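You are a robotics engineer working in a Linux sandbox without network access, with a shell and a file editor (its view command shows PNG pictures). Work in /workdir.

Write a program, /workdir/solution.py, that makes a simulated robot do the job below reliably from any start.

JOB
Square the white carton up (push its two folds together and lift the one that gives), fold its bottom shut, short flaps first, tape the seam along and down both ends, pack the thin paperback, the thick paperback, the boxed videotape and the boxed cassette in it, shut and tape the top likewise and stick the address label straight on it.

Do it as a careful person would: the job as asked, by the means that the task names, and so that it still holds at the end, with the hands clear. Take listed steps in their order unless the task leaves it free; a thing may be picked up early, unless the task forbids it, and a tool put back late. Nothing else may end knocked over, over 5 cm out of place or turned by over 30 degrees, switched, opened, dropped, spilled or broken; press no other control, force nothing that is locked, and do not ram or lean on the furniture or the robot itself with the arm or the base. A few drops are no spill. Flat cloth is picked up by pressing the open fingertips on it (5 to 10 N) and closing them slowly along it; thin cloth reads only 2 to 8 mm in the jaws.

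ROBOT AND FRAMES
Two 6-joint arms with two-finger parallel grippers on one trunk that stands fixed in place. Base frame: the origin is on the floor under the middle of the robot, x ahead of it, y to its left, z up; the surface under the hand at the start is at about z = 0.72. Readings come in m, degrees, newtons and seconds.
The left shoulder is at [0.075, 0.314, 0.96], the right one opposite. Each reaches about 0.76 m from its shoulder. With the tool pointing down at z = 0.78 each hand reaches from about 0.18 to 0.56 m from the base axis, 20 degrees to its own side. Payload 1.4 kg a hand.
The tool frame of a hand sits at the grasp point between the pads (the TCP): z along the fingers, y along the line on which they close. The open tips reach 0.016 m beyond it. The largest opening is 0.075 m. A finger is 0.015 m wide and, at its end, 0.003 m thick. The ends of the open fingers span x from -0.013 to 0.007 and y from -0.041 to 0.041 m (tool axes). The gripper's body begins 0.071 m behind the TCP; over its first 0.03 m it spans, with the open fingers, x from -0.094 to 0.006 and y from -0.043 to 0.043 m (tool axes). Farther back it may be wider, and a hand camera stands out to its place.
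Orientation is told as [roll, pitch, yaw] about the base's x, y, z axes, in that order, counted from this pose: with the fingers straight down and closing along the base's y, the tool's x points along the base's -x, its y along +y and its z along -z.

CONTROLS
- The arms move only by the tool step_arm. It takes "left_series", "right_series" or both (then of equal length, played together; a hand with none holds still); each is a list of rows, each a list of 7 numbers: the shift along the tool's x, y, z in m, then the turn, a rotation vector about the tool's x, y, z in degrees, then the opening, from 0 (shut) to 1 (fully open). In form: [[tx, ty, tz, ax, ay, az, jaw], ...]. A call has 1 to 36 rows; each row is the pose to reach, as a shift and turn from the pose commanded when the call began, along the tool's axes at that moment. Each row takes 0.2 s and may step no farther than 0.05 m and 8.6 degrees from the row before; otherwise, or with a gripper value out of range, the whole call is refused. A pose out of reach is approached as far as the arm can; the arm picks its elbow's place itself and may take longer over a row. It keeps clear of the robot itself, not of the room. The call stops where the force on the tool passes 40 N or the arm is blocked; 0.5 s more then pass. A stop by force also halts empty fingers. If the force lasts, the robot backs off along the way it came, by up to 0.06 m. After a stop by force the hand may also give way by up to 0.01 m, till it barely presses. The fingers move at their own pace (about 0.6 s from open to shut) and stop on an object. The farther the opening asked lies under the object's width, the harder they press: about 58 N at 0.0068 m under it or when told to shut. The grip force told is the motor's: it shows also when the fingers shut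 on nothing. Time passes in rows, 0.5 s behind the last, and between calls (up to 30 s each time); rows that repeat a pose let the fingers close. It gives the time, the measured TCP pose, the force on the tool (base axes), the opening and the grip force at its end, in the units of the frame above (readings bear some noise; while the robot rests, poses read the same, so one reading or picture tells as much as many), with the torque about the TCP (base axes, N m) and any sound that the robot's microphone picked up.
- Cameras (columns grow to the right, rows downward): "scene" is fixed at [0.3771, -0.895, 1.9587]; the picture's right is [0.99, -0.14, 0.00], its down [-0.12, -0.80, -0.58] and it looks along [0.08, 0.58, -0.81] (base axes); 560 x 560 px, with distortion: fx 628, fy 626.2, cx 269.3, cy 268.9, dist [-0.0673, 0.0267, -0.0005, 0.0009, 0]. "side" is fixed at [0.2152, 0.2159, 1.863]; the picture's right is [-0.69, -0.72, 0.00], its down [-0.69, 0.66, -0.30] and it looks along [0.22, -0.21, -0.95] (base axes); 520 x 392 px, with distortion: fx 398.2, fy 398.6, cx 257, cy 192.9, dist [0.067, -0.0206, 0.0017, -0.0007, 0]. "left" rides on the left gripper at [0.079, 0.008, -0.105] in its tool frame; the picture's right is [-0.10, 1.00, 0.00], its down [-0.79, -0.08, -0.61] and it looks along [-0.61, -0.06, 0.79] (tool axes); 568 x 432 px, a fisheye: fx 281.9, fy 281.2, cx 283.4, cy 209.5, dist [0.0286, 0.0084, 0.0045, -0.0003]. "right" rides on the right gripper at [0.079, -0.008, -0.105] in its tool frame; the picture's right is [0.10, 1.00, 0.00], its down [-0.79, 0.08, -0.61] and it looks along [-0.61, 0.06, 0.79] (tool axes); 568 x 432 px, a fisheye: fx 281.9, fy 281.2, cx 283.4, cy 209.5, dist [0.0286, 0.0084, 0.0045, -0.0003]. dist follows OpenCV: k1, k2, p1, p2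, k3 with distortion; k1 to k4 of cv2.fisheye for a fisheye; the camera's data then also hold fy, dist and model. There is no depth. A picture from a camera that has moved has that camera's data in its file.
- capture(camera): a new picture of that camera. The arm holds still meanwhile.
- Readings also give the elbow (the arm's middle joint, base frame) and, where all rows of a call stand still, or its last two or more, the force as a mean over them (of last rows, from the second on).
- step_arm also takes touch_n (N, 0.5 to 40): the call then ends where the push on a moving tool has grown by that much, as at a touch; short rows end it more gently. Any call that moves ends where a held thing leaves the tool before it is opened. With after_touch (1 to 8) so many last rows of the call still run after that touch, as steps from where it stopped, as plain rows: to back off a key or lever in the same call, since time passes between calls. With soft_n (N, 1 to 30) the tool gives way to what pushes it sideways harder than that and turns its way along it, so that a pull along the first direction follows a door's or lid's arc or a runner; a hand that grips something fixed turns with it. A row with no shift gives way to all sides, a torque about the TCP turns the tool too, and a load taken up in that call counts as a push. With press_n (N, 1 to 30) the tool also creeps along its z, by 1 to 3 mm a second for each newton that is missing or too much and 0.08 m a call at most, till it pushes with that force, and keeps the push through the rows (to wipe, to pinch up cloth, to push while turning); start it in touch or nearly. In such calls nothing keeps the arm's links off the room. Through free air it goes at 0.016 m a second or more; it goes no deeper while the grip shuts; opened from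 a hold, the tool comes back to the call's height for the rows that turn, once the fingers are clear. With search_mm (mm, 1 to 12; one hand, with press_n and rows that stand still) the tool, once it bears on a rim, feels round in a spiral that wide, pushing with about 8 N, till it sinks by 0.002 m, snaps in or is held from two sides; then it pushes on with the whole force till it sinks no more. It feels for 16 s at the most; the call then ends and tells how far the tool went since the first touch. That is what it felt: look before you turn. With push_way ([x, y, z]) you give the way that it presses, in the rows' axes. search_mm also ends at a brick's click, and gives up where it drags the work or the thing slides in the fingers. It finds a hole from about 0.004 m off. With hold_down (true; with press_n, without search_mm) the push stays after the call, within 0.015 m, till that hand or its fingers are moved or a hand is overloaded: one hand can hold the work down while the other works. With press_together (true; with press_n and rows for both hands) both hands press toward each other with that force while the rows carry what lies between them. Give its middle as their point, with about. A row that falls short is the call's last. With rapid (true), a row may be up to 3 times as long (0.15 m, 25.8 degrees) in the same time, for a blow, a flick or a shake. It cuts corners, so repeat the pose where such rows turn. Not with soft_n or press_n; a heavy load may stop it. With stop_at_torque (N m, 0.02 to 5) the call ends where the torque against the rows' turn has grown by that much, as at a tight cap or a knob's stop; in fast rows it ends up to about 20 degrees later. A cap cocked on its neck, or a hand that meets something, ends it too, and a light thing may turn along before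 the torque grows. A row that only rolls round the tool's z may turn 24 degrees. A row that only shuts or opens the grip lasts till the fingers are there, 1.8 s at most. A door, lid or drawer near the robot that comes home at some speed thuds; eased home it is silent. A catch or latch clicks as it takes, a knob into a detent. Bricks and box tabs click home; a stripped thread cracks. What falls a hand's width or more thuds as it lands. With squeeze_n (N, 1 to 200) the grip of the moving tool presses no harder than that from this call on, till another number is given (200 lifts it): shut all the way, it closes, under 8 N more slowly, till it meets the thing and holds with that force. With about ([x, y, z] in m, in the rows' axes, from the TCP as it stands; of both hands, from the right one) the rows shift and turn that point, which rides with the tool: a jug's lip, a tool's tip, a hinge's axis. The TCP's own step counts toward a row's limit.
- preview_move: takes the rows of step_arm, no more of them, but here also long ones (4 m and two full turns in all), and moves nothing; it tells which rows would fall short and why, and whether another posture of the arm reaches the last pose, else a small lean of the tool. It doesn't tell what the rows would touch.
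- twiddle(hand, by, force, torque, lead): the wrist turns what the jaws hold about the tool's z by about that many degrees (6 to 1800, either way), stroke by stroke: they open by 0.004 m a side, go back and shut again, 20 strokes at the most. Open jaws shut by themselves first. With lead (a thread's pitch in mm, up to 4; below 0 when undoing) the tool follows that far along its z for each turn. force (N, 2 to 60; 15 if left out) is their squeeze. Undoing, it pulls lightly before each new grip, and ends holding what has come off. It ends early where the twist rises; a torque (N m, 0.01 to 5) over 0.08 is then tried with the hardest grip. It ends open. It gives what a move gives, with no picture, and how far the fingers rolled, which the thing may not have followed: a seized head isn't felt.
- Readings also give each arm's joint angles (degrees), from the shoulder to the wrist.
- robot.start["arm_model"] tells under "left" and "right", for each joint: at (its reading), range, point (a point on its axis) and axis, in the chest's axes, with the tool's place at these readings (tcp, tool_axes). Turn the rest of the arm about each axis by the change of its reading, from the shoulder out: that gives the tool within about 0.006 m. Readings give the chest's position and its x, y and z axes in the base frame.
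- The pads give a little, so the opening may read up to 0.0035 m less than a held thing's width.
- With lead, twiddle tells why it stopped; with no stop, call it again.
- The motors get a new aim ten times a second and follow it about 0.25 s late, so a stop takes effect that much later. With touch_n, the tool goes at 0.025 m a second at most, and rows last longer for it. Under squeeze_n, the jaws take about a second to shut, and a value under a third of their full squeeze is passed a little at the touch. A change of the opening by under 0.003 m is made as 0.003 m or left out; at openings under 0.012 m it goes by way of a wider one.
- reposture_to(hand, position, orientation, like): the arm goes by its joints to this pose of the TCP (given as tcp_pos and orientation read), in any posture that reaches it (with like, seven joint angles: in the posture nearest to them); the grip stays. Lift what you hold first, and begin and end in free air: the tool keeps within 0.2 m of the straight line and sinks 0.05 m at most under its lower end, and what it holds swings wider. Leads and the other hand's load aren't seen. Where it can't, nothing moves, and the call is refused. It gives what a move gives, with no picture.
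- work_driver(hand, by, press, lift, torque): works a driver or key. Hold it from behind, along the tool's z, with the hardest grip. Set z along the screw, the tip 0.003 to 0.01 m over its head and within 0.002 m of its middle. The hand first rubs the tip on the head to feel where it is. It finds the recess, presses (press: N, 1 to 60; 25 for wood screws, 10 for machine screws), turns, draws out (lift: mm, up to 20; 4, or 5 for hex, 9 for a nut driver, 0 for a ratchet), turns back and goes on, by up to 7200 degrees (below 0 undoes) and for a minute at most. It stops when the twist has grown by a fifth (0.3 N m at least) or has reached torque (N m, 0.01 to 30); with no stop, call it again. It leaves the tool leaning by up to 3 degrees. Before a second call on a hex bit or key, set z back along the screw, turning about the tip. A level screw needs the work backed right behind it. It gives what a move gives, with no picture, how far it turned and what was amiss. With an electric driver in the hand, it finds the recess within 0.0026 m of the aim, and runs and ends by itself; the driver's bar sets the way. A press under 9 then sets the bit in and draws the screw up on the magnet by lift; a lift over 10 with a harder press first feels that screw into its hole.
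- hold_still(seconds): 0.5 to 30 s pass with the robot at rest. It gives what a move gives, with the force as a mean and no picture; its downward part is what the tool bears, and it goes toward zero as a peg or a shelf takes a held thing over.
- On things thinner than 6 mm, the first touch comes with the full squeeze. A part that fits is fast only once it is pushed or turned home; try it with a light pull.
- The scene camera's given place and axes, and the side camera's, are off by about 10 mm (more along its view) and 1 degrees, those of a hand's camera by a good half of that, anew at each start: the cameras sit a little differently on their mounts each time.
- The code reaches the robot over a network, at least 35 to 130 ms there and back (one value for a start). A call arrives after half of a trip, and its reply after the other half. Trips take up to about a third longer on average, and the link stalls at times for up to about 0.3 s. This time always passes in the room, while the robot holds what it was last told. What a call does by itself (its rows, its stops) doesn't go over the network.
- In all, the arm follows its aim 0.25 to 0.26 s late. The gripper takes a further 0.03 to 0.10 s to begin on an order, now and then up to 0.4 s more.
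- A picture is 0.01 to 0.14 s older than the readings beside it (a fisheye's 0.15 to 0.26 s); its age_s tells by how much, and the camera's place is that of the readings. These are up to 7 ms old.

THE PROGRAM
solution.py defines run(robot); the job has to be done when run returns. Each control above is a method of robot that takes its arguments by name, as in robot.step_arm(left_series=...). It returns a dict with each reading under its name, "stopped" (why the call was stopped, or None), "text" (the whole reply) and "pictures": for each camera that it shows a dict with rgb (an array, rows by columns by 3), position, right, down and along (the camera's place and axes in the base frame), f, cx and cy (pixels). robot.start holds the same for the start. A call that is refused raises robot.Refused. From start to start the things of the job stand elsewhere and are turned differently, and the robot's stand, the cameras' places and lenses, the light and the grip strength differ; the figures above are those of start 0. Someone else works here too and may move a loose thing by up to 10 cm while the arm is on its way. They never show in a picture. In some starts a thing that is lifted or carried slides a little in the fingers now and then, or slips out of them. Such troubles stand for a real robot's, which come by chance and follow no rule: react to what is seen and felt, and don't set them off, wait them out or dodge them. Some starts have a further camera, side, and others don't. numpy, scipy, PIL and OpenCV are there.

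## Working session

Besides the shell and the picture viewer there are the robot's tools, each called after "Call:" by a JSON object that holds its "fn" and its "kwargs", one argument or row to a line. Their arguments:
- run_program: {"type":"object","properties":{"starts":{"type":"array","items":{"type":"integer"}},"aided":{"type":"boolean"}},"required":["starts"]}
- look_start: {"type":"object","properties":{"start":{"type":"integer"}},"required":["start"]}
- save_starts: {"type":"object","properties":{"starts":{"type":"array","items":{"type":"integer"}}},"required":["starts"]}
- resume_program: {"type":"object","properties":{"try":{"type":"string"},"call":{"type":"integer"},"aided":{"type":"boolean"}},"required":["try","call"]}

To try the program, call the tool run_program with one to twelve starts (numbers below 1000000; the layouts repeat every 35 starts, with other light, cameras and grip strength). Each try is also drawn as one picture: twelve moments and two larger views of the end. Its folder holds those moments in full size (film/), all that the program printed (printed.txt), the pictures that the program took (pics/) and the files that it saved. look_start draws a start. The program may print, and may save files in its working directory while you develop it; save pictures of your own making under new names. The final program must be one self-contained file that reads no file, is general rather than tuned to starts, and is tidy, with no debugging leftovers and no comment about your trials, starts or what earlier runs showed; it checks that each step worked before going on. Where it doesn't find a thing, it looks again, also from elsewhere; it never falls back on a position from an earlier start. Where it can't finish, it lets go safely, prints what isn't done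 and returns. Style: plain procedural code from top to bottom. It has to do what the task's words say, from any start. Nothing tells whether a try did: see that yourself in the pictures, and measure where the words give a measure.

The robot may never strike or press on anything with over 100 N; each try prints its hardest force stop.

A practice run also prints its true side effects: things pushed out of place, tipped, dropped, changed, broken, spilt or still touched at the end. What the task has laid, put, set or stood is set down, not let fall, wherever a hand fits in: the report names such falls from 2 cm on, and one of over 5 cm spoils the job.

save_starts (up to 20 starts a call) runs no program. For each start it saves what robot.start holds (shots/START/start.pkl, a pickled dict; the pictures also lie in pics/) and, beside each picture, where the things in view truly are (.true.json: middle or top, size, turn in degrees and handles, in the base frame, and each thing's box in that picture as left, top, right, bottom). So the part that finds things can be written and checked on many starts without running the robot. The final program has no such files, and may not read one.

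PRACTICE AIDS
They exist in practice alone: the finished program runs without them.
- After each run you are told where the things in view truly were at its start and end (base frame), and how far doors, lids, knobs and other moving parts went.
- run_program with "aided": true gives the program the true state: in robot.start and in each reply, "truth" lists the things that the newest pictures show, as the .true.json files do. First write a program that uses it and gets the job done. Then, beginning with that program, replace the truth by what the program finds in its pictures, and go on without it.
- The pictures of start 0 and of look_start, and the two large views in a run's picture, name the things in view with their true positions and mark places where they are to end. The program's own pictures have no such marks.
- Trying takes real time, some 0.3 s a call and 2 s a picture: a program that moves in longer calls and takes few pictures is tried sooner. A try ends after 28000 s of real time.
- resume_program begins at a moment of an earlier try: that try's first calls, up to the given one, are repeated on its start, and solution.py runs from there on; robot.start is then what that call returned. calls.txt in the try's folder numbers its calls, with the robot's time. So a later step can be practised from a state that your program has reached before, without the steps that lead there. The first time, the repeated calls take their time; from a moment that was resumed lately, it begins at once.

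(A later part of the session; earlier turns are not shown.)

```bash
cd /workdir; python3 -m pip list 2>/dev/null; python3 -c "
import numpy, scipy, cv2, PIL; print(numpy.__version__, scipy.__version__, cv2.__version__, PIL.__version__)
try:
    import mujoco; print('mujoco')
except Exception as e: print(e)
try:
    import matplotlib; print('mpl')
except Exception as e: print(e)
"
cat > summ.py <<'E'
import json,glob,pickle,os
for s in range(40):
    T={}
    cams=[]
    for c in ['scene','right','left','side']:
        p=f'shots/{s}/pics/000_{c}.true.json'
        if os.path.exists(p):
            cams.append(c)
            for t in json.load(open(p))['things']: T.setdefault(t['name'],t)
    d=pickle.load(open(f'shots/{s}/start.pkl','rb'))
    print('==',s,cams,d['left_tcp_pos'],d['right_tcp_pos'],d['chest position'], d['pictures']['scene']['position'], d['pictures']['scene']['rgb'].shape)
    for n,t in T.items():
        if 'flap' in n or 'wall' in n: continue
        print('   ',n,t.get('centre',t.get('top')),t.get('size'),t.get('yaw'),t.get('foot_top_z'),t.get('handles',''))
E
python3 summ.py | head -330
```

```text
2.3.5 1.16.1 4.12.0 12.3.0
mujoco
No module named 'matplotlib'
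== 0 ['scene', 'right', 'left', 'side'] [0.2253, 0.4968, 1.017] [0.2665, -0.0647, 0.9948] [-0.0, 0.0001, 0.9599] [ 0.3771 -0.895   1.9587] (560, 560, 3)
    white carton [0.461, 0.038, 0.722] [0.22, 0.126, 0.004] -67.0 [0.72, 0.723] 
    thin paperback [0.429, 0.401, 0.782] [0.108, 0.176, 0.02] -59.0 [0.728, 0.836] 
    white carton inside [0.409, 0.016, 0.798] [0.208, 0.138] -67.0 None 
    thick paperback [0.457, 0.353, 0.783] [0.11, 0.178, 0.03] -59.0 [0.728, 0.838] 
    boxed videotape [0.488, 0.302, 0.78] [0.105, 0.19, 0.027] -59.0 [0.728, 0.833] 
    boxed cassette [0.515, 0.257, 0.763] [0.07, 0.109, 0.017] -59.0 [0.728, 0.798] 
    address label [0.405, -0.487, 0.803] [0.076, 0.114, 0.0] -84.0 [0.802, 0.804] 
    blue tape gun [0.454, -0.339, 0.757] [0.307, 0.125, 0.058] 8.0 [0.728, 0.786] [[0.364, -0.369, 0.757]]
    order rack [0.472, 0.329, 0.735] [0.205, 0.2, 0.03] -59.0 [0.72, 0.75] 
== 1 ['scene', 'right', 'left', 'side'] [0.2064, 0.5153, 0.9939] [0.2687, -0.0497, 0.9951] [-0.0003, -0.0001, 0.9599] [ 0.4167 -0.8015  1.5619] (560, 560, 3)
    white carton [0.446, 0.051, 0.722] [0.22, 0.126, 0.004] -84.0 [0.72, 0.723] 
    thin paperback [0.518, 0.333, 0.782] [0.108, 0.176, 0.02] 118.0 [0.728, 0.836] 
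    white carton inside [0.389, 0.045, 0.798] [0.208, 0.138] -84.0 None 
    thick paperback [0.491, 0.382, 0.783] [0.11, 0.178, 0.03] 118.0 [0.728, 0.838] 
    boxed videotape [0.463, 0.435, 0.78] [0.105, 0.19, 0.027] 118.0 [0.728, 0.833] 
    boxed cassette [0.438, 0.481, 0.763] [0.07, 0.109, 0.017] 118.0 [0.728, 0.798] 
    address label [0.443, -0.47, 0.803] [0.076, 0.114, 0.0] -72.0 [0.802, 0.804] 
    order rack [0.478, 0.407, 0.735] [0.205, 0.2, 0.03] 118.0 [0.72, 0.75] 
== 2 ['scene', 'right', 'left', 'side'] [0.2687, 0.2898, 0.9942] [0.4001, -0.3022, 0.8845] [-0.0, 0.0001, 0.9601] [ 0.0112 -0.3631  1.6682] (560, 560, 3)
    white carton [0.394, 0.095, 0.722] [0.22, 0.126, 0.004] -90.0 [0.72, 0.723] 
    thin paperback [0.353, 0.474, 0.782] [0.108, 0.176, 0.02] -88.0 [0.728, 0.836] 
    white carton inside [0.337, 0.095, 0.798] [0.208, 0.138] -90.0 None 
    thick paperback [0.356, 0.418, 0.783] [0.11, 0.178, 0.03] -88.0 [0.728, 0.838] 
    boxed videotape [0.358, 0.359, 0.78] [0.105, 0.19, 0.027] -88.0 [0.728, 0.833] 
    boxed cassette [0.361, 0.306, 0.763] [0.07, 0.109, 0.017] -88.0 [0.728, 0.798] 
    address label [0.345, -0.398, 0.803] [0.076, 0.114, 0.0] -90.0 [0.802, 0.804] 
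    blue tape gun [0.409, -0.256, 0.757] [0.307, 0.125, 0.058] 2.0 [0.728, 0.786] [[0.316, -0.277, 0.757]]
    label feeder [0.371, -0.398, 0.765] [0.12, 0.118, 0.075] -90.0 [0.728, 0.803] 
    taping board [0.41, -0.33, 0.724] [0.27, 0.34, 0.008] -90.0 [0.72, 0.728] 
    order rack [0.357, 0.39, 0.735] [0.205, 0.2, 0.03] -88.0 [0.72, 0.75] 
== 3 ['scene', 'right', 'left', 'side'] [0.2626, 0.461, 0.9928] [0.3108, -0.123, 0.995] [-0.0, 0.0001, 0.96] [0.4651 0.52   1.7272] (560, 560, 3)
    white carton [0.452, -0.087, 0.722] [0.22, 0.126, 0.004] -86.0 [0.72, 0.723] 
    thin paperback [0.428, 0.308, 0.782] [0.108, 0.176, 0.02] -31.0 [0.728, 0.836] 
    white carton inside [0.395, -0.092, 0.798] [0.208, 0.138] -86.0 None 
    thick paperback [0.476, 0.28, 0.783] [0.11, 0.178, 0.03] -31.0 [0.728, 0.838] 
    boxed videotape [0.527, 0.249, 0.78] [0.105, 0.19, 0.027] -31.0 [0.728, 0.833] 
    boxed cassette [0.573, 0.223, 0.763] [0.07, 0.109, 0.017] -31.0 [0.728, 0.798] 
    address label [0.419, -0.56, 0.803] [0.076, 0.114, 0.0] -85.0 [0.802, 0.804] 
    order rack [0.5, 0.265, 0.735] [0.205, 0.2, 0.03] -31.0 [0.72, 0.75] 
== 4 ['scene', 'right', 'left', 'side'] [0.1968, 0.521, 1.0331] [0.2732, -0.0089, 0.9955] [-0.0, -0.0001, 0.96] [ 0.196  -0.7105  1.6063] (560, 560, 3)
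    white carton [0.453, 0.102, 0.722] [0.22, 0.126, 0.004] -101.0 [0.72, 0.723] 
    thin paperback [0.474, 0.432, 0.782] [0.108, 0.176, 0.02] -22.0 [0.728, 0.836] 
    white carton inside [0.397, 0.113, 0.798] [0.208, 0.138] -101.0 None 
    thick paperback [0.526, 0.411, 0.783] [0.11, 0.178, 0.03] -22.0 [0.728, 0.838] 
    boxed videotape [0.581, 0.388, 0.78] [0.105, 0.19, 0.027] -22.0 [0.728, 0.833] 
    boxed cassette [0.63, 0.368, 0.763] [0.07, 0.109, 0.017] -22.0 [0.728, 0.798] 
    address label [0.398, -0.471, 0.803] [0.076, 0.114, 0.0] -92.0 [0.802, 0.804] 
== 5 ['scene', 'right', 'left', 'side'] [0.304, 0.2545, 1.026] [0.2711, -0.0303, 0.9952] [-0.0001, -0.0001, 0.9601] [1.1676 0.1013 1.4905] (560, 560, 3)
    thin paperback [0.488, 0.433, 0.782] [0.108, 0.176, 0.02] -137.0 [0.728, 0.836] 
    white carton inside [0.372, 0.08, 0.798] [0.208, 0.138] -99.0 None 
    thick paperback [0.447, 0.395, 0.783] [0.11, 0.178, 0.03] -137.0 [0.728, 0.838] 
    boxed videotape [0.404, 0.354, 0.78] [0.105, 0.19, 0.027] -137.0 [0.728, 0.833] 
    boxed cassette [0.365, 0.318, 0.763] [0.07, 0.109, 0.017] -137.0 [0.728, 0.798] 
    address label [0.346, -0.41, 0.803] [0.076, 0.114, 0.0] -90.0 [0.802, 0.804] 
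    order rack [0.427, 0.375, 0.735] [0.205, 0.2, 0.03] -137.0 [0.72, 0.75] 
    blue tape gun [0.408, -0.268, 0.757] [0.307, 0.125, 0.058] 2.0 [0.728, 0.786] [[0.315, -0.289, 0.757]]
== 6 ['scene', 'right', 'left', 'side'] [0.1588, 0.5404, 0.9942] [0.4, -0.3004, 0.8848] [0.0001, 0.0, 0.96] [0.1881 0.7815 1.5674] (560, 560, 3)
    white carton [0.381, 0.2, 0.722] [0.22, 0.126, 0.004] 13.0 [0.72, 0.723] 
    thin paperback [0.46, 0.446, 0.782] [0.108, 0.176, 0.02] 126.0 [0.728, 0.836] 
    white carton inside [0.393, 0.145, 0.798] [0.208, 0.138] 13.0 None 
    thick paperback [0.427, 0.491, 0.783] [0.11, 0.178, 0.03] 126.0 [0.728, 0.838] 
    boxed videotape [0.392, 0.539, 0.78] [0.105, 0.19, 0.027] 126.0 [0.728, 0.833] 
    boxed cassette [0.36, 0.582, 0.763] [0.07, 0.109, 0.017] 126.0 [0.728, 0.798] 
    address label [0.381, -0.376, 0.803] [0.076, 0.114, 0.0] -79.0 [0.802, 0.804] 
    label feeder [0.407, -0.371, 0.765] [0.12, 0.118, 0.075] -79.0 [0.728, 0.803] 
    blue tape gun [0.415, -0.224, 0.757] [0.307, 0.125, 0.058] 13.0 [0.728, 0.786] [[0.328, -0.263, 0.757]]
    taping board [0.431, -0.296, 0.724] [0.27, 0.34, 0.008] -79.0 [0.72, 0.728] 
    order rack [0.411, 0.513, 0.735] [0.205, 0.2, 0.03] 126.0 [0.72, 0.75] 
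    orange t-shirt [0.741, -0.402, 0.752] None None None 
== 7 ['scene', 'right', 'left', 'side'] [0.216, 0.5068, 0.9945] [0.2666, -0.0685, 0.9946] [-0.0001, 0.0, 0.96] [ 0.5112 -0.6381  1.7314] (560, 560, 3)
    white carton [0.507, 0.041, 0.722] [0.22, 0.126, 0.004] -103.0 [0.72, 0.723] 
    thin paperback [0.629, 0.469, 0.782] [0.108, 0.176, 0.02] -113.0 [0.728, 0.836] 
    white carton inside [0.452, 0.054, 0.798] [0.208, 0.138] -103.0 None 
    thick paperback [0.607, 0.417, 0.783] [0.11, 0.178, 0.03] -113.0 [0.728, 0.838] 
    boxed videotape [0.583, 0.363, 0.78] [0.105, 0.19, 0.027] -113.0 [0.728, 0.833] 
    boxed cassette [0.563, 0.314, 0.763] [0.07, 0.109, 0.017] -113.0 [0.728, 0.798] 
    address label [0.457, -0.455, 0.803] [0.076, 0.114, 0.0] -86.0 [0.802, 0.804] 
    blue tape gun [0.512, -0.309, 0.757] [0.307, 0.125, 0.058] 6.0 [0.728, 0.786] [[0.421, -0.335, 0.757]]
== 8 ['scene', 'right', 'left', 'side'] [0.1801, 0.5303, 0.9942] [0.4003, -0.3014, 0.8847] [-0.0002, 0.0, 0.9601] [0.16   0.6014 1.6748] (560, 560, 3)
    white carton [0.406, 0.115, 0.722] [0.22, 0.126, 0.004] -94.0 [0.72, 0.723] 
    thin paperback [0.517, 0.347, 0.782] [0.108, 0.176, 0.02] 143.0 [0.728, 0.836] 
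    white carton inside [0.349, 0.119, 0.798] [0.208, 0.138] -94.0 None 
    thick paperback [0.472, 0.381, 0.783] [0.11, 0.178, 0.03] 143.0 [0.728, 0.838] 
    boxed videotape [0.424, 0.416, 0.78] [0.105, 0.19, 0.027] 143.0 [0.728, 0.833] 
    boxed cassette [0.382, 0.448, 0.763] [0.07, 0.109, 0.017] 143.0 [0.728, 0.798] 
    address label [0.395, -0.394, 0.803] [0.076, 0.114, 0.0] -92.0 [0.802, 0.804] 
    label feeder [0.42, -0.395, 0.765] [0.12, 0.118, 0.075] -92.0 [0.728, 0.803] 
    blue tape gun [0.463, -0.254, 0.757] [0.307, 0.125, 0.058] 0.0 [0.728, 0.786] [[0.369, -0.272, 0.757]]
    taping board [0.462, -0.328, 0.724] [0.27, 0.34, 0.008] -92.0 [0.72, 0.728] 
== 9 ['scene', 'right', 'left', 'side'] [0.2216, 0.5058, 0.9946] [0.2683, -0.0494, 0.9952] [-0.0001, -0.0001, 0.96] [0.2929 0.583  1.7099] (560, 560, 3)
    white carton [0.495, 0.045, 0.722] [0.22, 0.126, 0.004] -90.0 [0.72, 0.723] 
    thin paperback [0.639, 0.417, 0.782] [0.108, 0.176, 0.02] -132.0 [0.728, 0.836] 
    white carton inside [0.437, 0.045, 0.798] [0.208, 0.138] -90.0 None 
    thick paperback [0.601, 0.375, 0.783] [0.11, 0.178, 0.03] -132.0 [0.728, 0.838] 
    boxed videotape [0.561, 0.331, 0.78] [0.105, 0.19, 0.027] -132.0 [0.728, 0.833] 
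    boxed cassette [0.525, 0.292, 0.763] [0.07, 0.109, 0.017] -132.0 [0.728, 0.798] 
    address label [0.445, -0.448, 0.803] [0.076, 0.114, 0.0] -90.0 [0.802, 0.804] 
    blue tape gun [0.508, -0.306, 0.757] [0.307, 0.125, 0.058] 2.0 [0.728, 0.786] [[0.416, -0.327, 0.757]]
== 10 ['scene', 'right', 'left', 'side'] [0.3126, 0.2446, 0.9944] [0.2661, -0.0665, 0.9946] [-0.0, -0.0, 0.9599] [ 0.5037 -0.6419  1.6178] (560, 560, 3)
    white carton [0.428, 0.04, 0.722] [0.22, 0.126, 0.004] -74.0 [0.72, 0.723] 
    thin paperback [0.43, 0.245, 0.782] [0.108, 0.176, 0.02] 103.0 [0.728, 0.836] 
    white carton inside [0.373, 0.024, 0.798] [0.208, 0.138] -74.0 None 
    thick paperback [0.417, 0.299, 0.783] [0.11, 0.178, 0.03] 103.0 [0.728, 0.838] 
    boxed videotape [0.403, 0.357, 0.78] [0.105, 0.19, 0.027] 103.0 [0.728, 0.833] 
    boxed cassette [0.391, 0.409, 0.763] [0.07, 0.109, 0.017] 103.0 [0.728, 0.798] 
    address label [0.387, -0.458, 0.803] [0.076, 0.114, 0.0] -89.0 [0.802, 0.804] 
    order rack [0.41, 0.327, 0.735] [0.205, 0.2, 0.03] 103.0 [0.72, 0.75] 
== 11 ['scene', 'right', 'left', 'side'] [0.3293, 0.2213, 0.9956] [0.2691, -0.0532, 0.9956] [-0.0001, 0.0001, 0.96] [-0.1472  0.8708  1.6165] (560, 560, 3)
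    white carton [0.448, 0.067, 0.722] [0.22, 0.126, 0.004] -54.0 [0.72, 0.723] 
    thin paperback [0.423, 0.429, 0.782] [0.108, 0.176, 0.02] -76.0 [0.728, 0.836] 
    white carton inside [0.402, 0.034, 0.798] [0.208, 0.138] -54.0 None 
    thick paperback [0.436, 0.375, 0.783] [0.11, 0.178, 0.03] -76.0 [0.728, 0.838] 
    boxed videotape [0.451, 0.317, 0.78] [0.105, 0.19, 0.027] -76.0 [0.728, 0.833] 
    boxed cassette [0.463, 0.265, 0.763] [0.07, 0.109, 0.017] -76.0 [0.728, 0.798] 
    address label [0.436, -0.452, 0.803] [0.076, 0.114, 0.0] -84.0 [0.802, 0.804] 
    order rack [0.443, 0.347, 0.735] [0.205, 0.2, 0.03] -76.0 [0.72, 0.75] 
    blue tape gun [0.484, -0.304, 0.757] [0.307, 0.125, 0.058] 8.0 [0.728, 0.786] [[0.394, -0.334, 0.757]]
== 12 ['scene', 'right', 'left', 'side'] [0.2219, 0.5033, 0.9939] [0.2713, -0.0347, 0.995] [0.0, 0.0001, 0.9601] [ 0.1968 -0.7516  1.5025] (560, 560, 3)
    white carton [0.495, 0.045, 0.722] [0.22, 0.126, 0.004] -90.0 [0.72, 0.723] 
    thin paperback [0.573, 0.428, 0.782] [0.108, 0.176, 0.02] -94.0 [0.728, 0.836] 
    white carton inside [0.437, 0.045, 0.798] [0.208, 0.138] -90.0 None 
    thick paperback [0.569, 0.372, 0.783] [0.11, 0.178, 0.03] -94.0 [0.728, 0.838] 
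    boxed videotape [0.565, 0.312, 0.78] [0.105, 0.19, 0.027] -94.0 [0.728, 0.833] 
    boxed cassette [0.562, 0.259, 0.763] [0.07, 0.109, 0.017] -94.0 [0.728, 0.798] 
    address label [0.445, -0.448, 0.803] [0.076, 0.114, 0.0] -90.0 [0.802, 0.804] 
== 13 ['scene', 'right', 'left', 'side'] [0.2752, 0.3759, 0.9942] [0.4003, -0.3003, 0.8844] [-0.0, 0.0003, 0.9597] [ 0.2953 -0.4802  1.674 ] (560, 560, 3)
    white carton [0.506, 0.174, 0.722] [0.22, 0.126, 0.004] -64.0 [0.72, 0.723] 
    thin paperback [0.318, 0.458, 0.782] [0.108, 0.176, 0.02] -13.0 [0.728, 0.836] 
    white carton inside [0.455, 0.15, 0.798] [0.208, 0.138] -64.0 None 
    thick paperback [0.373, 0.445, 0.783] [0.11, 0.178, 0.03] -13.0 [0.728, 0.838] 
    boxed videotape [0.431, 0.432, 0.78] [0.105, 0.19, 0.027] -13.0 [0.728, 0.833] 
    boxed cassette [0.482, 0.42, 0.763] [0.07, 0.109, 0.017] -13.0 [0.728, 0.798] 
    address label [0.424, -0.37, 0.803] [0.076, 0.114, 0.0] -88.0 [0.802, 0.804] 
    label feeder [0.45, -0.369, 0.765] [0.12, 0.118, 0.075] -88.0 [0.728, 0.803] 
    taping board [0.487, -0.3, 0.724] [0.27, 0.34, 0.008] -88.0 [0.72, 0.728] 
    blue tape gun [0.483, -0.226, 0.757] [0.307, 0.125, 0.058] 4.0 [0.728, 0.786] [[0.39, -0.249, 0.757]]
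    order rack [0.4, 0.439, 0.735] [0.205, 0.2, 0.03] -13.0 [0.72, 0.75] 
== 14 ['scene', 'right', 'left', 'side'] [0.224, 0.497, 1.018] [0.2639, -0.0746, 1.0228] [0.0, -0.0001, 0.96] [ 0.1824 -0.5437  1.6975] (560, 560, 3)
    white carton [0.487, 0.041, 0.722] [0.22, 0.126, 0.004] -80.0 [0.72, 0.723] 
    thin paperback [0.624, 0.331, 0.782] [0.108, 0.176, 0.02] -178.0 [0.728, 0.836] 
    white carton inside [0.43, 0.032, 0.798] [0.208, 0.138] -80.0 None 
    thick paperback [0.568, 0.329, 0.783] [0.11, 0.178, 0.03] -178.0 [0.728, 0.838] 
    boxed videotape [0.509, 0.327, 0.78] [0.105, 0.19, 0.027] -178.0 [0.728, 0.833] 
    boxed cassette [0.456, 0.325, 0.763] [0.07, 0.109, 0.017] -178.0 [0.728, 0.798] 
    address label [0.44, -0.452, 0.803] [0.076, 0.114, 0.0] -87.0 [0.802, 0.804] 
    blue tape gun [0.497, -0.307, 0.757] [0.307, 0.125, 0.058] 5.0 [0.728, 0.786] [[0.405, -0.332, 0.757]]
== 15 ['scene', 'right', 'left', 'side'] [0.1854, 0.5267, 1.0231] [0.2743, 0.0013, 0.9952] [-0.0001, -0.0002, 0.9601] [0.1857 0.5671 1.7119] (560, 560, 3)
    white carton [0.484, 0.135, 0.722] [0.22, 0.126, 0.004] -65.0 [0.72, 0.723] 
    thin paperback [0.465, 0.397, 0.782] [0.108, 0.176, 0.02] -179.0 [0.728, 0.836] 
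    white carton inside [0.433, 0.111, 0.798] [0.208, 0.138] -65.0 None 
    thick paperback [0.409, 0.396, 0.783] [0.11, 0.178, 0.03] -179.0 [0.728, 0.838] 
    boxed videotape [0.35, 0.395, 0.78] [0.105, 0.19, 0.027] -179.0 [0.728, 0.833] 
    boxed cassette [0.297, 0.395, 0.763] [0.07, 0.109, 0.017] -179.0 [0.728, 0.798] 
    address label [0.397, -0.404, 0.803] [0.076, 0.114, 0.0] -92.0 [0.802, 0.804] 
    order rack [0.381, 0.396, 0.735] [0.205, 0.2, 0.03] -179.0 [0.72, 0.75] 
    blue tape gun [0.466, -0.265, 0.757] [0.307, 0.125, 0.058] 0.0 [0.728, 0.786] [[0.372, -0.282, 0.757]]
== 16 ['scene', 'right', 'left', 'side'] [0.2079, 0.5136, 0.9934] [0.2709, -0.0385, 0.9951] [0.0001, 0.0001, 0.96] [ 0.2348 -0.7932  1.5461] (560, 560, 3)
    white carton [0.395, 0.081, 0.722] [0.22, 0.126, 0.004] -79.0 [0.72, 0.723] 
    thin paperback [0.384, 0.371, 0.782] [0.108, 0.176, 0.02] -17.0 [0.728, 0.836] 
    white carton inside [0.339, 0.07, 0.798] [0.208, 0.138] -79.0 None 
    thick paperback [0.438, 0.355, 0.783] [0.11, 0.178, 0.03] -17.0 [0.728, 0.838] 
    boxed videotape [0.495, 0.338, 0.78] [0.105, 0.19, 0.027] -17.0 [0.728, 0.833] 
    boxed cassette [0.545, 0.323, 0.763] [0.07, 0.109, 0.017] -17.0 [0.728, 0.798] 
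    address label [0.439, -0.511, 0.803] [0.076, 0.114, 0.0] -81.0 [0.802, 0.804] 
< truncated 38 characters >'] [0.1705, 0.5342, 0.9932] [0.3106, -0.3591, 0.9924] [0.0, 0.0002, 0.96] [0.9111 0.5309 1.6213] (560, 560, 3)
    white carton [0.416, 0.14, 0.722] [0.22, 0.126, 0.004] -89.0 [0.72, 0.723] 
    thin paperback [0.492, 0.366, 0.782] [0.108, 0.176, 0.02] 132.0 [0.728, 0.836] 
    white carton inside [0.359, 0.138, 0.798] [0.208, 0.138] -89.0 None 
    thick paperback [0.454, 0.407, 0.783] [0.11, 0.178, 0.03] 132.0 [0.728, 0.838] 
    boxed videotape [0.414, 0.451, 0.78] [0.105, 0.19, 0.027] 132.0 [0.728, 0.833] 
    boxed cassette [0.378, 0.49, 0.763] [0.07, 0.109, 0.017] 132.0 [0.728, 0.798] 
    address label [0.365, -0.434, 0.803] [0.076, 0.114, 0.0] -88.0 [0.802, 0.804] 
    label feeder [0.391, -0.434, 0.765] [0.12, 0.118, 0.075] -88.0 [0.728, 0.803] 
    blue tape gun [0.425, -0.291, 0.757] [0.307, 0.125, 0.058] 4.0 [0.728, 0.786] [[0.333, -0.314, 0.757]]
    taping board [0.428, -0.365, 0.724] [0.27, 0.34, 0.008] -88.0 [0.72, 0.728] 
    order rack [0.435, 0.428, 0.735] [0.205, 0.2, 0.03] 132.0 [0.72, 0.75] 
== 18 ['scene', 'right', 'left', 'side'] [0.2404, 0.4848, 0.9928] [0.2656, -0.0716, 0.9943] [0.0, -0.0001, 0.9599] [0.4141 0.7802 1.5254] (560, 560, 3)
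    white carton [0.482, 0.01, 0.722] [0.22, 0.126, 0.004] -106.0 [0.72, 0.723] 
    thin paperback [0.668, 0.27, 0.782] [0.108, 0.176, 0.02] -173.0 [0.728, 0.836] 
    white carton inside [0.428, 0.026, 0.798] [0.208, 0.138] -106.0 None 
    thick paperback [0.613, 0.264, 0.783] [0.11, 0.178, 0.03] -173.0 [0.728, 0.838] 
    boxed videotape [0.554, 0.256, 0.78] [0.105, 0.19, 0.027] -173.0 [0.728, 0.833] 
    boxed cassette [0.501, 0.25, 0.763] [0.07, 0.109, 0.017] -173.0 [0.728, 0.798] 
    address label [0.459, -0.506, 0.803] [0.076, 0.114, 0.0] -89.0 [0.802, 0.804] 
== 19 ['scene', 'right', 'left', 'side'] [0.3136, 0.1195, 0.9946] [0.3095, -0.1256, 0.9948] [0.0, -0.0001, 0.96] [0.0086 0.8973 1.5997] (560, 560, 3)
    white carton [0.444, -0.055, 0.722] [0.22, 0.126, 0.004] -90.0 [0.72, 0.723] 
    thin paperback [0.361, 0.287, 0.782] [0.108, 0.176, 0.02] 1.0 [0.728, 0.836] 
    white carton inside [0.387, -0.055, 0.798] [0.208, 0.138] -90.0 None 
    thick paperback [0.417, 0.287, 0.783] [0.11, 0.178, 0.03] 1.0 [0.728, 0.838] 
    boxed videotape [0.477, 0.288, 0.78] [0.105, 0.19, 0.027] 1.0 [0.728, 0.833] 
    boxed cassette [0.53, 0.289, 0.763] [0.07, 0.109, 0.017] 1.0 [0.728, 0.798] 
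    address label [0.395, -0.548, 0.803] [0.076, 0.114, 0.0] -90.0 [0.802, 0.804] 
    order rack [0.445, 0.288, 0.735] [0.205, 0.2, 0.03] 1.0 [0.72, 0.75] 
== 20 ['scene', 'right', 'left', 'side'] [0.2239, 0.5026, 0.9936] [0.2647, -0.073, 1.0157] [0.0, -0.0001, 0.96] [0.2913 0.6569 1.6526] (560, 560, 3)
    white carton [0.475, 0.025, 0.722] [0.22, 0.126, 0.004] -98.0 [0.72, 0.723] 
    thin paperback [0.543, 0.394, 0.782] [0.108, 0.176, 0.02] -131.0 [0.728, 0.836] 
    white carton inside [0.419, 0.033, 0.798] [0.208, 0.138] -98.0 None 
    thick paperback [0.506, 0.352, 0.783] [0.11, 0.178, 0.03] -131.0 [0.728, 0.838] 
    boxed videotape [0.467, 0.307, 0.78] [0.105, 0.19, 0.027] -131.0 [0.728, 0.833] 
    boxed cassette [0.432, 0.267, 0.763] [0.07, 0.109, 0.017] -131.0 [0.728, 0.798] 
    address label [0.409, -0.456, 0.803] [0.076, 0.114, 0.0] -90.0 [0.802, 0.804] 
    order rack [0.488, 0.331, 0.735] [0.205, 0.2, 0.03] -131.0 [0.72, 0.75] 
    blue tape gun [0.472, -0.313, 0.757] [0.307, 0.125, 0.058] 2.0 [0.728, 0.786] [[0.379, -0.334, 0.757]]
== 21 ['scene', 'right', 'left', 'side'] [0.1769, 0.5347, 0.9933] [0.3997, -0.3019, 0.885] [-0.0, -0.0001, 0.9598] [0.2301 0.643  1.702 ] (560, 560, 3)
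    white carton [0.485, 0.121, 0.722] [0.22, 0.126, 0.004] -118.0 [0.72, 0.723] 
    thin paperback [0.35, 0.413, 0.782] [0.108, 0.176, 0.02] 18.0 [0.728, 0.836] 
    white carton inside [0.434, 0.148, 0.798] [0.208, 0.138] -118.0 None 
    thick paperback [0.403, 0.43, 0.783] [0.11, 0.178, 0.03] 18.0 [0.728, 0.838] 
    boxed videotape [0.46, 0.449, 0.78] [0.105, 0.19, 0.027] 18.0 [0.728, 0.833] 
    boxed cassette [0.51, 0.465, 0.763] [0.07, 0.109, 0.017] 18.0 [0.728, 0.798] 
    address label [0.426, -0.405, 0.803] [0.076, 0.114, 0.0] -85.0 [0.802, 0.804] 
    label feeder [0.452, -0.403, 0.765] [0.12, 0.118, 0.075] -85.0 [0.728, 0.803] 
    blue tape gun [0.477, -0.259, 0.757] [0.307, 0.125, 0.058] 7.0 [0.728, 0.786] [[0.386, -0.287, 0.757]]
    taping board [0.485, -0.332, 0.724] [0.27, 0.34, 0.008] -85.0 [0.72, 0.728] 
== 22 ['scene', 'right', 'left', 'side'] [0.2221, 0.5044, 0.9945] [0.2648, -0.0729, 0.9945] [0.0001, -0.0001, 0.9599] [0.1658 0.4949 1.7286] (560, 560, 3)
    thin paperback [0.527, 0.223, 0.782] [0.108, 0.176, 0.02] 98.0 [0.728, 0.836] 
    white carton inside [0.451, 0.062, 0.798] [0.208, 0.138] -88.0 None 
    thick paperback [0.52, 0.278, 0.783] [0.11, 0.178, 0.03] 98.0 [0.728, 0.838] 
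    boxed videotape [0.512, 0.337, 0.78] [0.105, 0.19, 0.027] 98.0 [0.728, 0.833] 
    boxed cassette [0.505, 0.39, 0.763] [0.07, 0.109, 0.017] 98.0 [0.728, 0.798] 
    address label [0.405, -0.451, 0.803] [0.076, 0.114, 0.0] -88.0 [0.802, 0.804] 
    blue tape gun [0.465, -0.307, 0.757] [0.307, 0.125, 0.058] 4.0 [0.728, 0.786] [[0.373, -0.33, 0.757]]
    order rack [0.516, 0.306, 0.735] [0.205, 0.2, 0.03] 98.0 [0.72, 0.75] 
== 23 ['scene', 'right', 'left', 'side'] [0.2483, 0.4712, 1.0191] [0.2624, -0.0807, 0.9946] [0.0001, 0.0, 0.9602] [ 0.2025 -0.8176  1.5167] (560, 560, 3)
    white carton [0.486, -0.019, 0.722] [0.22, 0.126, 0.004] -65.0 [0.72, 0.723] 
    thin paperback [0.586, 0.195, 0.782] [0.108, 0.176, 0.02] 116.0 [0.728, 0.836] 
    white carton inside [0.434, -0.043, 0.798] [0.208, 0.138] -65.0 None 
    thick paperback [0.561, 0.245, 0.783] [0.11, 0.178, 0.03] 116.0 [0.728, 0.838] 
    boxed videotape [0.534, 0.298, 0.78] [0.105, 0.19, 0.027] 116.0 [0.728, 0.833] 
    boxed cassette [0.511, 0.346, 0.763] [0.07, 0.109, 0.017] 116.0 [0.728, 0.798] 
    address label [0.388, -0.53, 0.803] [0.076, 0.114, 0.0] -91.0 [0.802, 0.804] 
    blue tape gun [0.455, -0.389, 0.757] [0.307, 0.125, 0.058] 1.0 [0.728, 0.786] [[0.361, -0.408, 0.757]]
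== 24 ['scene', 'right', 'left', 'side'] [0.184, 0.5273, 0.9949] [0.2732, -0.014, 0.9964] [-0.0001, 0.0001, 0.9602] [ 0.3446 -0.602   1.6563] (560, 560, 3)
    white carton [0.515, 0.162, 0.722] [0.22, 0.126, 0.004] -71.0 [0.72, 0.723] 
    thin paperback [0.615, 0.389, 0.782] [0.108, 0.176, 0.02] 113.0 [0.728, 0.836] 
    white carton inside [0.46, 0.143, 0.798] [0.208, 0.138] -71.0 None 
    thick paperback [0.593, 0.44, 0.783] [0.11, 0.178, 0.03] 113.0 [0.728, 0.838] 
    boxed videotape [0.57, 0.495, 0.78] [0.105, 0.19, 0.027] 113.0 [0.728, 0.833] 
    boxed cassette [0.549, 0.543, 0.763] [0.07, 0.109, 0.017] 113.0 [0.728, 0.798] 
    address label [0.455, -0.408, 0.803] [0.076, 0.114, 0.0] -88.0 [0.802, 0.804] 
    blue tape gun [0.514, -0.264, 0.757] [0.307, 0.125, 0.058] 4.0 [0.728, 0.786] [[0.422, -0.288, 0.757]]
== 25 ['scene', 'right', 'left', 'side'] [0.2468, 0.4798, 0.9925] [0.3139, -0.1179, 0.9949] [0.0002, -0.0001, 0.9601] [0.2567 0.5961 1.6366] (560, 560, 3)
    white carton [0.39, -0.027, 0.722] [0.22, 0.126, 0.004] -93.0 [0.72, 0.723] 
    thin paperback [0.417, 0.339, 0.782] [0.108, 0.176, 0.02] -60.0 [0.728, 0.836] 
    white carton inside [0.333, -0.025, 0.798] [0.208, 0.138] -93.0 None 
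    thick paperback [0.445, 0.29, 0.783] [0.11, 0.178, 0.03] -60.0 [0.728, 0.838] 
    boxed videotape [0.475, 0.239, 0.78] [0.105, 0.19, 0.027] -60.0 [0.728, 0.833] 
    boxed cassette [0.501, 0.193, 0.763] [0.07, 0.109, 0.017] -60.0 [0.728, 0.798] 
    address label [0.354, -0.523, 0.803] [0.076, 0.114, 0.0] -84.0 [0.802, 0.804] 
    blue tape gun [0.404, -0.376, 0.757] [0.307, 0.125, 0.058] 8.0 [0.728, 0.786] [[0.313, -0.405, 0.757]]
== 26 ['scene', 'right', 'left', 'side'] [0.2996, 0.2573, 0.9955] [0.2681, -0.0509, 0.996] [-0.0001, -0.0, 0.9599] [0.471  0.8046 1.4637] (560, 560, 3)
    white carton [0.455, 0.063, 0.722] [0.22, 0.126, 0.004] -75.0 [0.72, 0.723] 
    thin paperback [0.329, 0.349, 0.782] [0.108, 0.176, 0.02] -15.0 [0.728, 0.836] 
    white carton inside [0.4, 0.049, 0.798] [0.208, 0.138] -75.0 None 
    thick paperback [0.383, 0.335, 0.783] [0.11, 0.178, 0.03] -15.0 [0.728, 0.838] 
    boxed videotape [0.44, 0.319, 0.78] [0.105, 0.19, 0.027] -15.0 [0.728, 0.833] 
    boxed cassette [0.491, 0.305, 0.763] [0.07, 0.109, 0.017] -15.0 [0.728, 0.798] 
    address label [0.394, -0.455, 0.803] [0.076, 0.114, 0.0] -89.0 [0.802, 0.804] 
    order rack [0.41, 0.327, 0.735] [0.205, 0.2, 0.03] -15.0 [0.72, 0.75] 
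    blue tape gun [0.455, -0.312, 0.757] [0.307, 0.125, 0.058] 3.0 [0.728, 0.786] [[0.363, -0.334, 0.757]]
== 27 ['scene', 'right', 'left', 'side'] [0.2069, 0.5157, 0.9933] [0.2722, -0.0276, 0.995] [-0.0, -0.0001, 0.9601] [0.5488 0.8582 1.4804] (560, 560, 3)
    thin paperback [0.417, 0.274, 0.782] [0.108, 0.176, 0.02] 88.0 [0.728, 0.836] 
    white carton inside [0.389, 0.062, 0.798] [0.208, 0.138] -84.0 None 
    thick paperback [0.418, 0.33, 0.783] [0.11, 0.178, 0.03] 88.0 [0.728, 0.838] 
    boxed videotape [0.42, 0.39, 0.78] [0.105, 0.19, 0.027] 88.0 [0.728, 0.833] 
    boxed cassette [0.422, 0.443, 0.763] [0.07, 0.109, 0.017] 88.0 [0.728, 0.798] 
    address label [0.485, -0.428, 0.803] [0.076, 0.114, 0.0] -80.0 [0.802, 0.804] 
    order rack [0.419, 0.358, 0.735] [0.205, 0.2, 0.03] 88.0 [0.72, 0.75] 
    blue tape gun [0.523, -0.277, 0.757] [0.307, 0.125, 0.058] 12.0 [0.728, 0.786] [[0.435, -0.314, 0.757]]
== 28 ['scene', 'right', 'left', 'side'] [0.1873, 0.5258, 0.9933] [0.3054, -0.376, 0.9912] [0.0, -0.0001, 0.96] [0.1842 0.6483 1.6621] (560, 560, 3)
    white carton [0.436, 0.114, 0.722] [0.22, 0.126, 0.004] -90.0 [0.72, 0.723] 
    thin paperback [0.569, 0.502, 0.782] [0.108, 0.176, 0.02] -121.0 [0.728, 0.836] 
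    white carton inside [0.379, 0.115, 0.798] [0.208, 0.138] -90.0 None 
    thick paperback [0.54, 0.454, 0.783] [0.11, 0.178, 0.03] -121.0 [0.728, 0.838] 
    boxed videotape [0.509, 0.403, 0.78] [0.105, 0.19, 0.027] -121.0 [0.728, 0.833] 
    boxed cassette [0.482, 0.358, 0.763] [0.07, 0.109, 0.017] -121.0 [0.728, 0.798] 
    address label [0.468, -0.427, 0.803] [0.076, 0.114, 0.0] -84.0 [0.802, 0.804] 
    label feeder [0.494, -0.425, 0.765] [0.12, 0.118, 0.075] -84.0 [0.728, 0.803] 
    taping board [0.525, -0.353, 0.724] [0.27, 0.34, 0.008] -84.0 [0.72, 0.728] 
    blue tape gun [0.516, -0.279, 0.757] [0.307, 0.125, 0.058] 8.0 [0.728, 0.786] [[0.426, -0.31, 0.757]]
    order rack [0.525, 0.43, 0.735] [0.205, 0.2, 0.03] -121.0 [0.72, 0.75] 
== 29 ['scene', 'right', 'left', 'side'] [0.1802, 0.5296, 0.9953] [0.2734, -0.0197, 0.9962] [0.0001, -0.0002, 0.96] [0.5434 0.9047 1.4404] (560, 560, 3)
    white carton [0.435, 0.138, 0.722] [0.22, 0.126, 0.004] -62.0 [0.72, 0.723] 
    thin paperback [0.309, 0.381, 0.782] [0.108, 0.176, 0.02] 11.0 [0.728, 0.836] 
    white carton inside [0.385, 0.112, 0.798] [0.208, 0.138] -62.0 None 
    thick paperback [0.364, 0.392, 0.783] [0.11, 0.178, 0.03] 11.0 [0.728, 0.838] 
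    boxed videotape [0.422, 0.403, 0.78] [0.105, 0.19, 0.027] 11.0 [0.728, 0.833] 
    boxed cassette [0.474, 0.413, 0.763] [0.07, 0.109, 0.017] 11.0 [0.728, 0.798] 
    address label [0.391, -0.41, 0.803] [0.076, 0.114, 0.0] -90.0 [0.802, 0.804] 
    order rack [0.391, 0.397, 0.735] [0.205, 0.2, 0.03] 11.0 [0.72, 0.75] 
    blue tape gun [0.455, -0.268, 0.757] [0.307, 0.125, 0.058] 2.0 [0.728, 0.786] [[0.362, -0.288, 0.757]]
== 30 ['scene', 'right', 'left', 'side'] [0.3115, 0.1188, 0.995] [0.3108, -0.1266, 0.9948] [0.0001, -0.0, 0.9599] [0.3352 0.7914 1.3926] (560, 560, 3)
    white carton [0.503, -0.06, 0.722] [0.22, 0.126, 0.004] -99.0 [0.72, 0.723] 
    thin paperback [0.496, 0.227, 0.782] [0.108, 0.176, 0.02] 110.0 [0.728, 0.836] 
    white carton inside [0.447, -0.051, 0.798] [0.208, 0.138] -99.0 None 
    thick paperback [0.476, 0.28, 0.783] [0.11, 0.178, 0.03] 110.0 [0.728, 0.838] 
    boxed videotape [0.455, 0.336, 0.78] [0.105, 0.19, 0.027] 110.0 [0.728, 0.833] 
    boxed cassette [0.437, 0.385, 0.763] [0.07, 0.109, 0.017] 110.0 [0.728, 0.798] 
    address label [0.444, -0.567, 0.803] [0.076, 0.114, 0.0] -94.0 [0.802, 0.804] 
    order rack [0.466, 0.306, 0.735] [0.205, 0.2, 0.03] 110.0 [0.72, 0.75] 
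== 31 ['scene', 'right', 'left', 'side'] [0.214, 0.5107, 1.0197] [0.2676, -0.0535, 0.9951] [-0.0001, 0.0001, 0.96] [0.2962 0.7143 1.6192] (560, 560, 3)
    white carton [0.485, 0.079, 0.722] [0.22, 0.126, 0.004] -65.0 [0.72, 0.723] 
    thin paperback [0.416, 0.325, 0.782] [0.108, 0.176, 0.02] 17.0 [0.728, 0.836] 
    white carton inside [0.433, 0.055, 0.798] [0.208, 0.138] -65.0 None 
    thick paperback [0.469, 0.341, 0.783] [0.11, 0.178, 0.03] 17.0 [0.728, 0.838] 
    boxed videotape [0.526, 0.358, 0.78] [0.105, 0.19, 0.027] 17.0 [0.728, 0.833] 
    boxed cassette [0.577, 0.374, 0.763] [0.07, 0.109, 0.017] 17.0 [0.728, 0.798] 
    address label [0.434, -0.424, 0.803] [0.076, 0.114, 0.0] -80.0 [0.802, 0.804] 
    blue tape gun [0.471, -0.273, 0.757] [0.307, 0.125, 0.058] 12.0 [0.728, 0.786] [[0.383, -0.31, 0.757]]
    order rack [0.496, 0.349, 0.735] [0.205, 0.2, 0.03] 17.0 [0.72, 0.75] 
== 32 ['scene', 'right', 'left', 'side'] [0.2127, 0.5118, 0.9951] [0.2702, -0.0402, 0.9951] [0.0001, -0.0002, 0.96] [ 0.2986 -0.6471  1.6385] (560, 560, 3)
    white carton [0.445, 0.045, 0.722] [0.22, 0.126, 0.004] -90.0 [0.72, 0.723] 
    thin paperback [0.392, 0.43, 0.782] [0.108, 0.176, 0.02] -64.0 [0.728, 0.836] 
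    white carton inside [0.387, 0.045, 0.798] [0.208, 0.138] -90.0 None 
    thick paperback [0.417, 0.38, 0.783] [0.11, 0.178, 0.03] -64.0 [0.728, 0.838] 
    boxed videotape [0.443, 0.327, 0.78] [0.105, 0.19, 0.027] -64.0 [0.728, 0.833] 
    boxed cassette [0.466, 0.279, 0.763] [0.07, 0.109, 0.017] -64.0 [0.728, 0.798] 
    address label [0.395, -0.448, 0.803] [0.076, 0.114, 0.0] -90.0 [0.802, 0.804] 
    order rack [0.429, 0.355, 0.735] [0.205, 0.2, 0.03] -64.0 [0.72, 0.75] 
== 33 ['scene', 'right', 'left', 'side'] [0.2218, 0.5051, 1.024] [0.2646, -0.0748, 0.9948] [0.0, -0.0001, 0.96] [ 0.3437 -0.7896  1.5161] (560, 560, 3)
    white carton [0.494, 0.045, 0.722] [0.22, 0.126, 0.004] -90.0 [0.72, 0.723] 
    thin paperback [0.619, 0.301, 0.782] [0.108, 0.176, 0.02] 148.0 [0.728, 0.836] 
    white carton inside [0.437, 0.045, 0.798] [0.208, 0.138] -90.0 None 
    thick paperback [0.572, 0.331, 0.783] [0.11, 0.178, 0.03] 148.0 [0.728, 0.838] 
    boxed videotape [0.521, 0.363, 0.78] [0.105, 0.19, 0.027] 148.0 [0.728, 0.833] 
    boxed cassette [0.476, 0.391, 0.763] [0.07, 0.109, 0.017] 148.0 [0.728, 0.798] 
    address label [0.445, -0.448, 0.803] [0.076, 0.114, 0.0] -90.0 [0.802, 0.804] 
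    blue tape gun [0.509, -0.306, 0.757] [0.307, 0.125, 0.058] 2.0 [0.728, 0.786] [[0.416, -0.327, 0.757]]
== 34 ['scene', 'right', 'left', 'side'] [0.3295, 0.218, 0.9959] [0.2606, -0.0829, 0.9959] [0.0, 0.0, 0.96] [ 0.3564 -0.7497  1.5494] (560, 560, 3)Exception ignored on flushing sys.stdout:
BrokenPipeError: [Errno 32] Broken pipe
```

```bash
cd /workdir; mkdir -p v; cat > mont.py <<'E'
import sys,cv2,numpy as np
def mont(files,out,cols=3,scale=1.0,labels=None):
    ims=[cv2.imread(f) if isinstance(f,str) else f for f in files]
    ims=[cv2.resize(i,None,fx=scale,fy=scale,interpolation=cv2.INTER_CUBIC if scale>1 else cv2.INTER_AREA) for i in ims]
    h=max(i.shape[0] for i in ims); w=max(i.shape[1] for i in ims)
    rows=(len(ims)+cols-1)//cols
    M=np.zeros((rows*h,cols*w,3),np.uint8)
    for k,i in enumerate(ims):
        r,c=divmod(k,cols); M[r*h:r*h+i.shape[0],c*w:c*w+i.shape[1]]=i
        lab=labels[k] if labels else (files[k].split('/')[-1] if isinstance(files[k],str) else str(k))
        cv2.putText(M,lab,(c*w+3,r*h+14),0,0.5,(0,255,255),1)
    cv2.imwrite(out,M)
if __name__=='__main__':
    mont(sys.argv[4:],sys.argv[1],int(sys.argv[2]),float(sys.argv[3]))
E
python3 -c "
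from mont import *
mont([f'shots/{s}/pics/000_scene.png' for s in range(1,7)],'v/a.png',3,1.0,[str(s) for s in range(1,7)])
i=cv2.imread('shots/0/pics/000_scene.png')[80:520,150:530]
cv2.imwrite('v/b.png',cv2.resize(i,None,fx=3,fy=3,interpolation=cv2.INTER_CUBIC))
"
```

```text
(no output)
```

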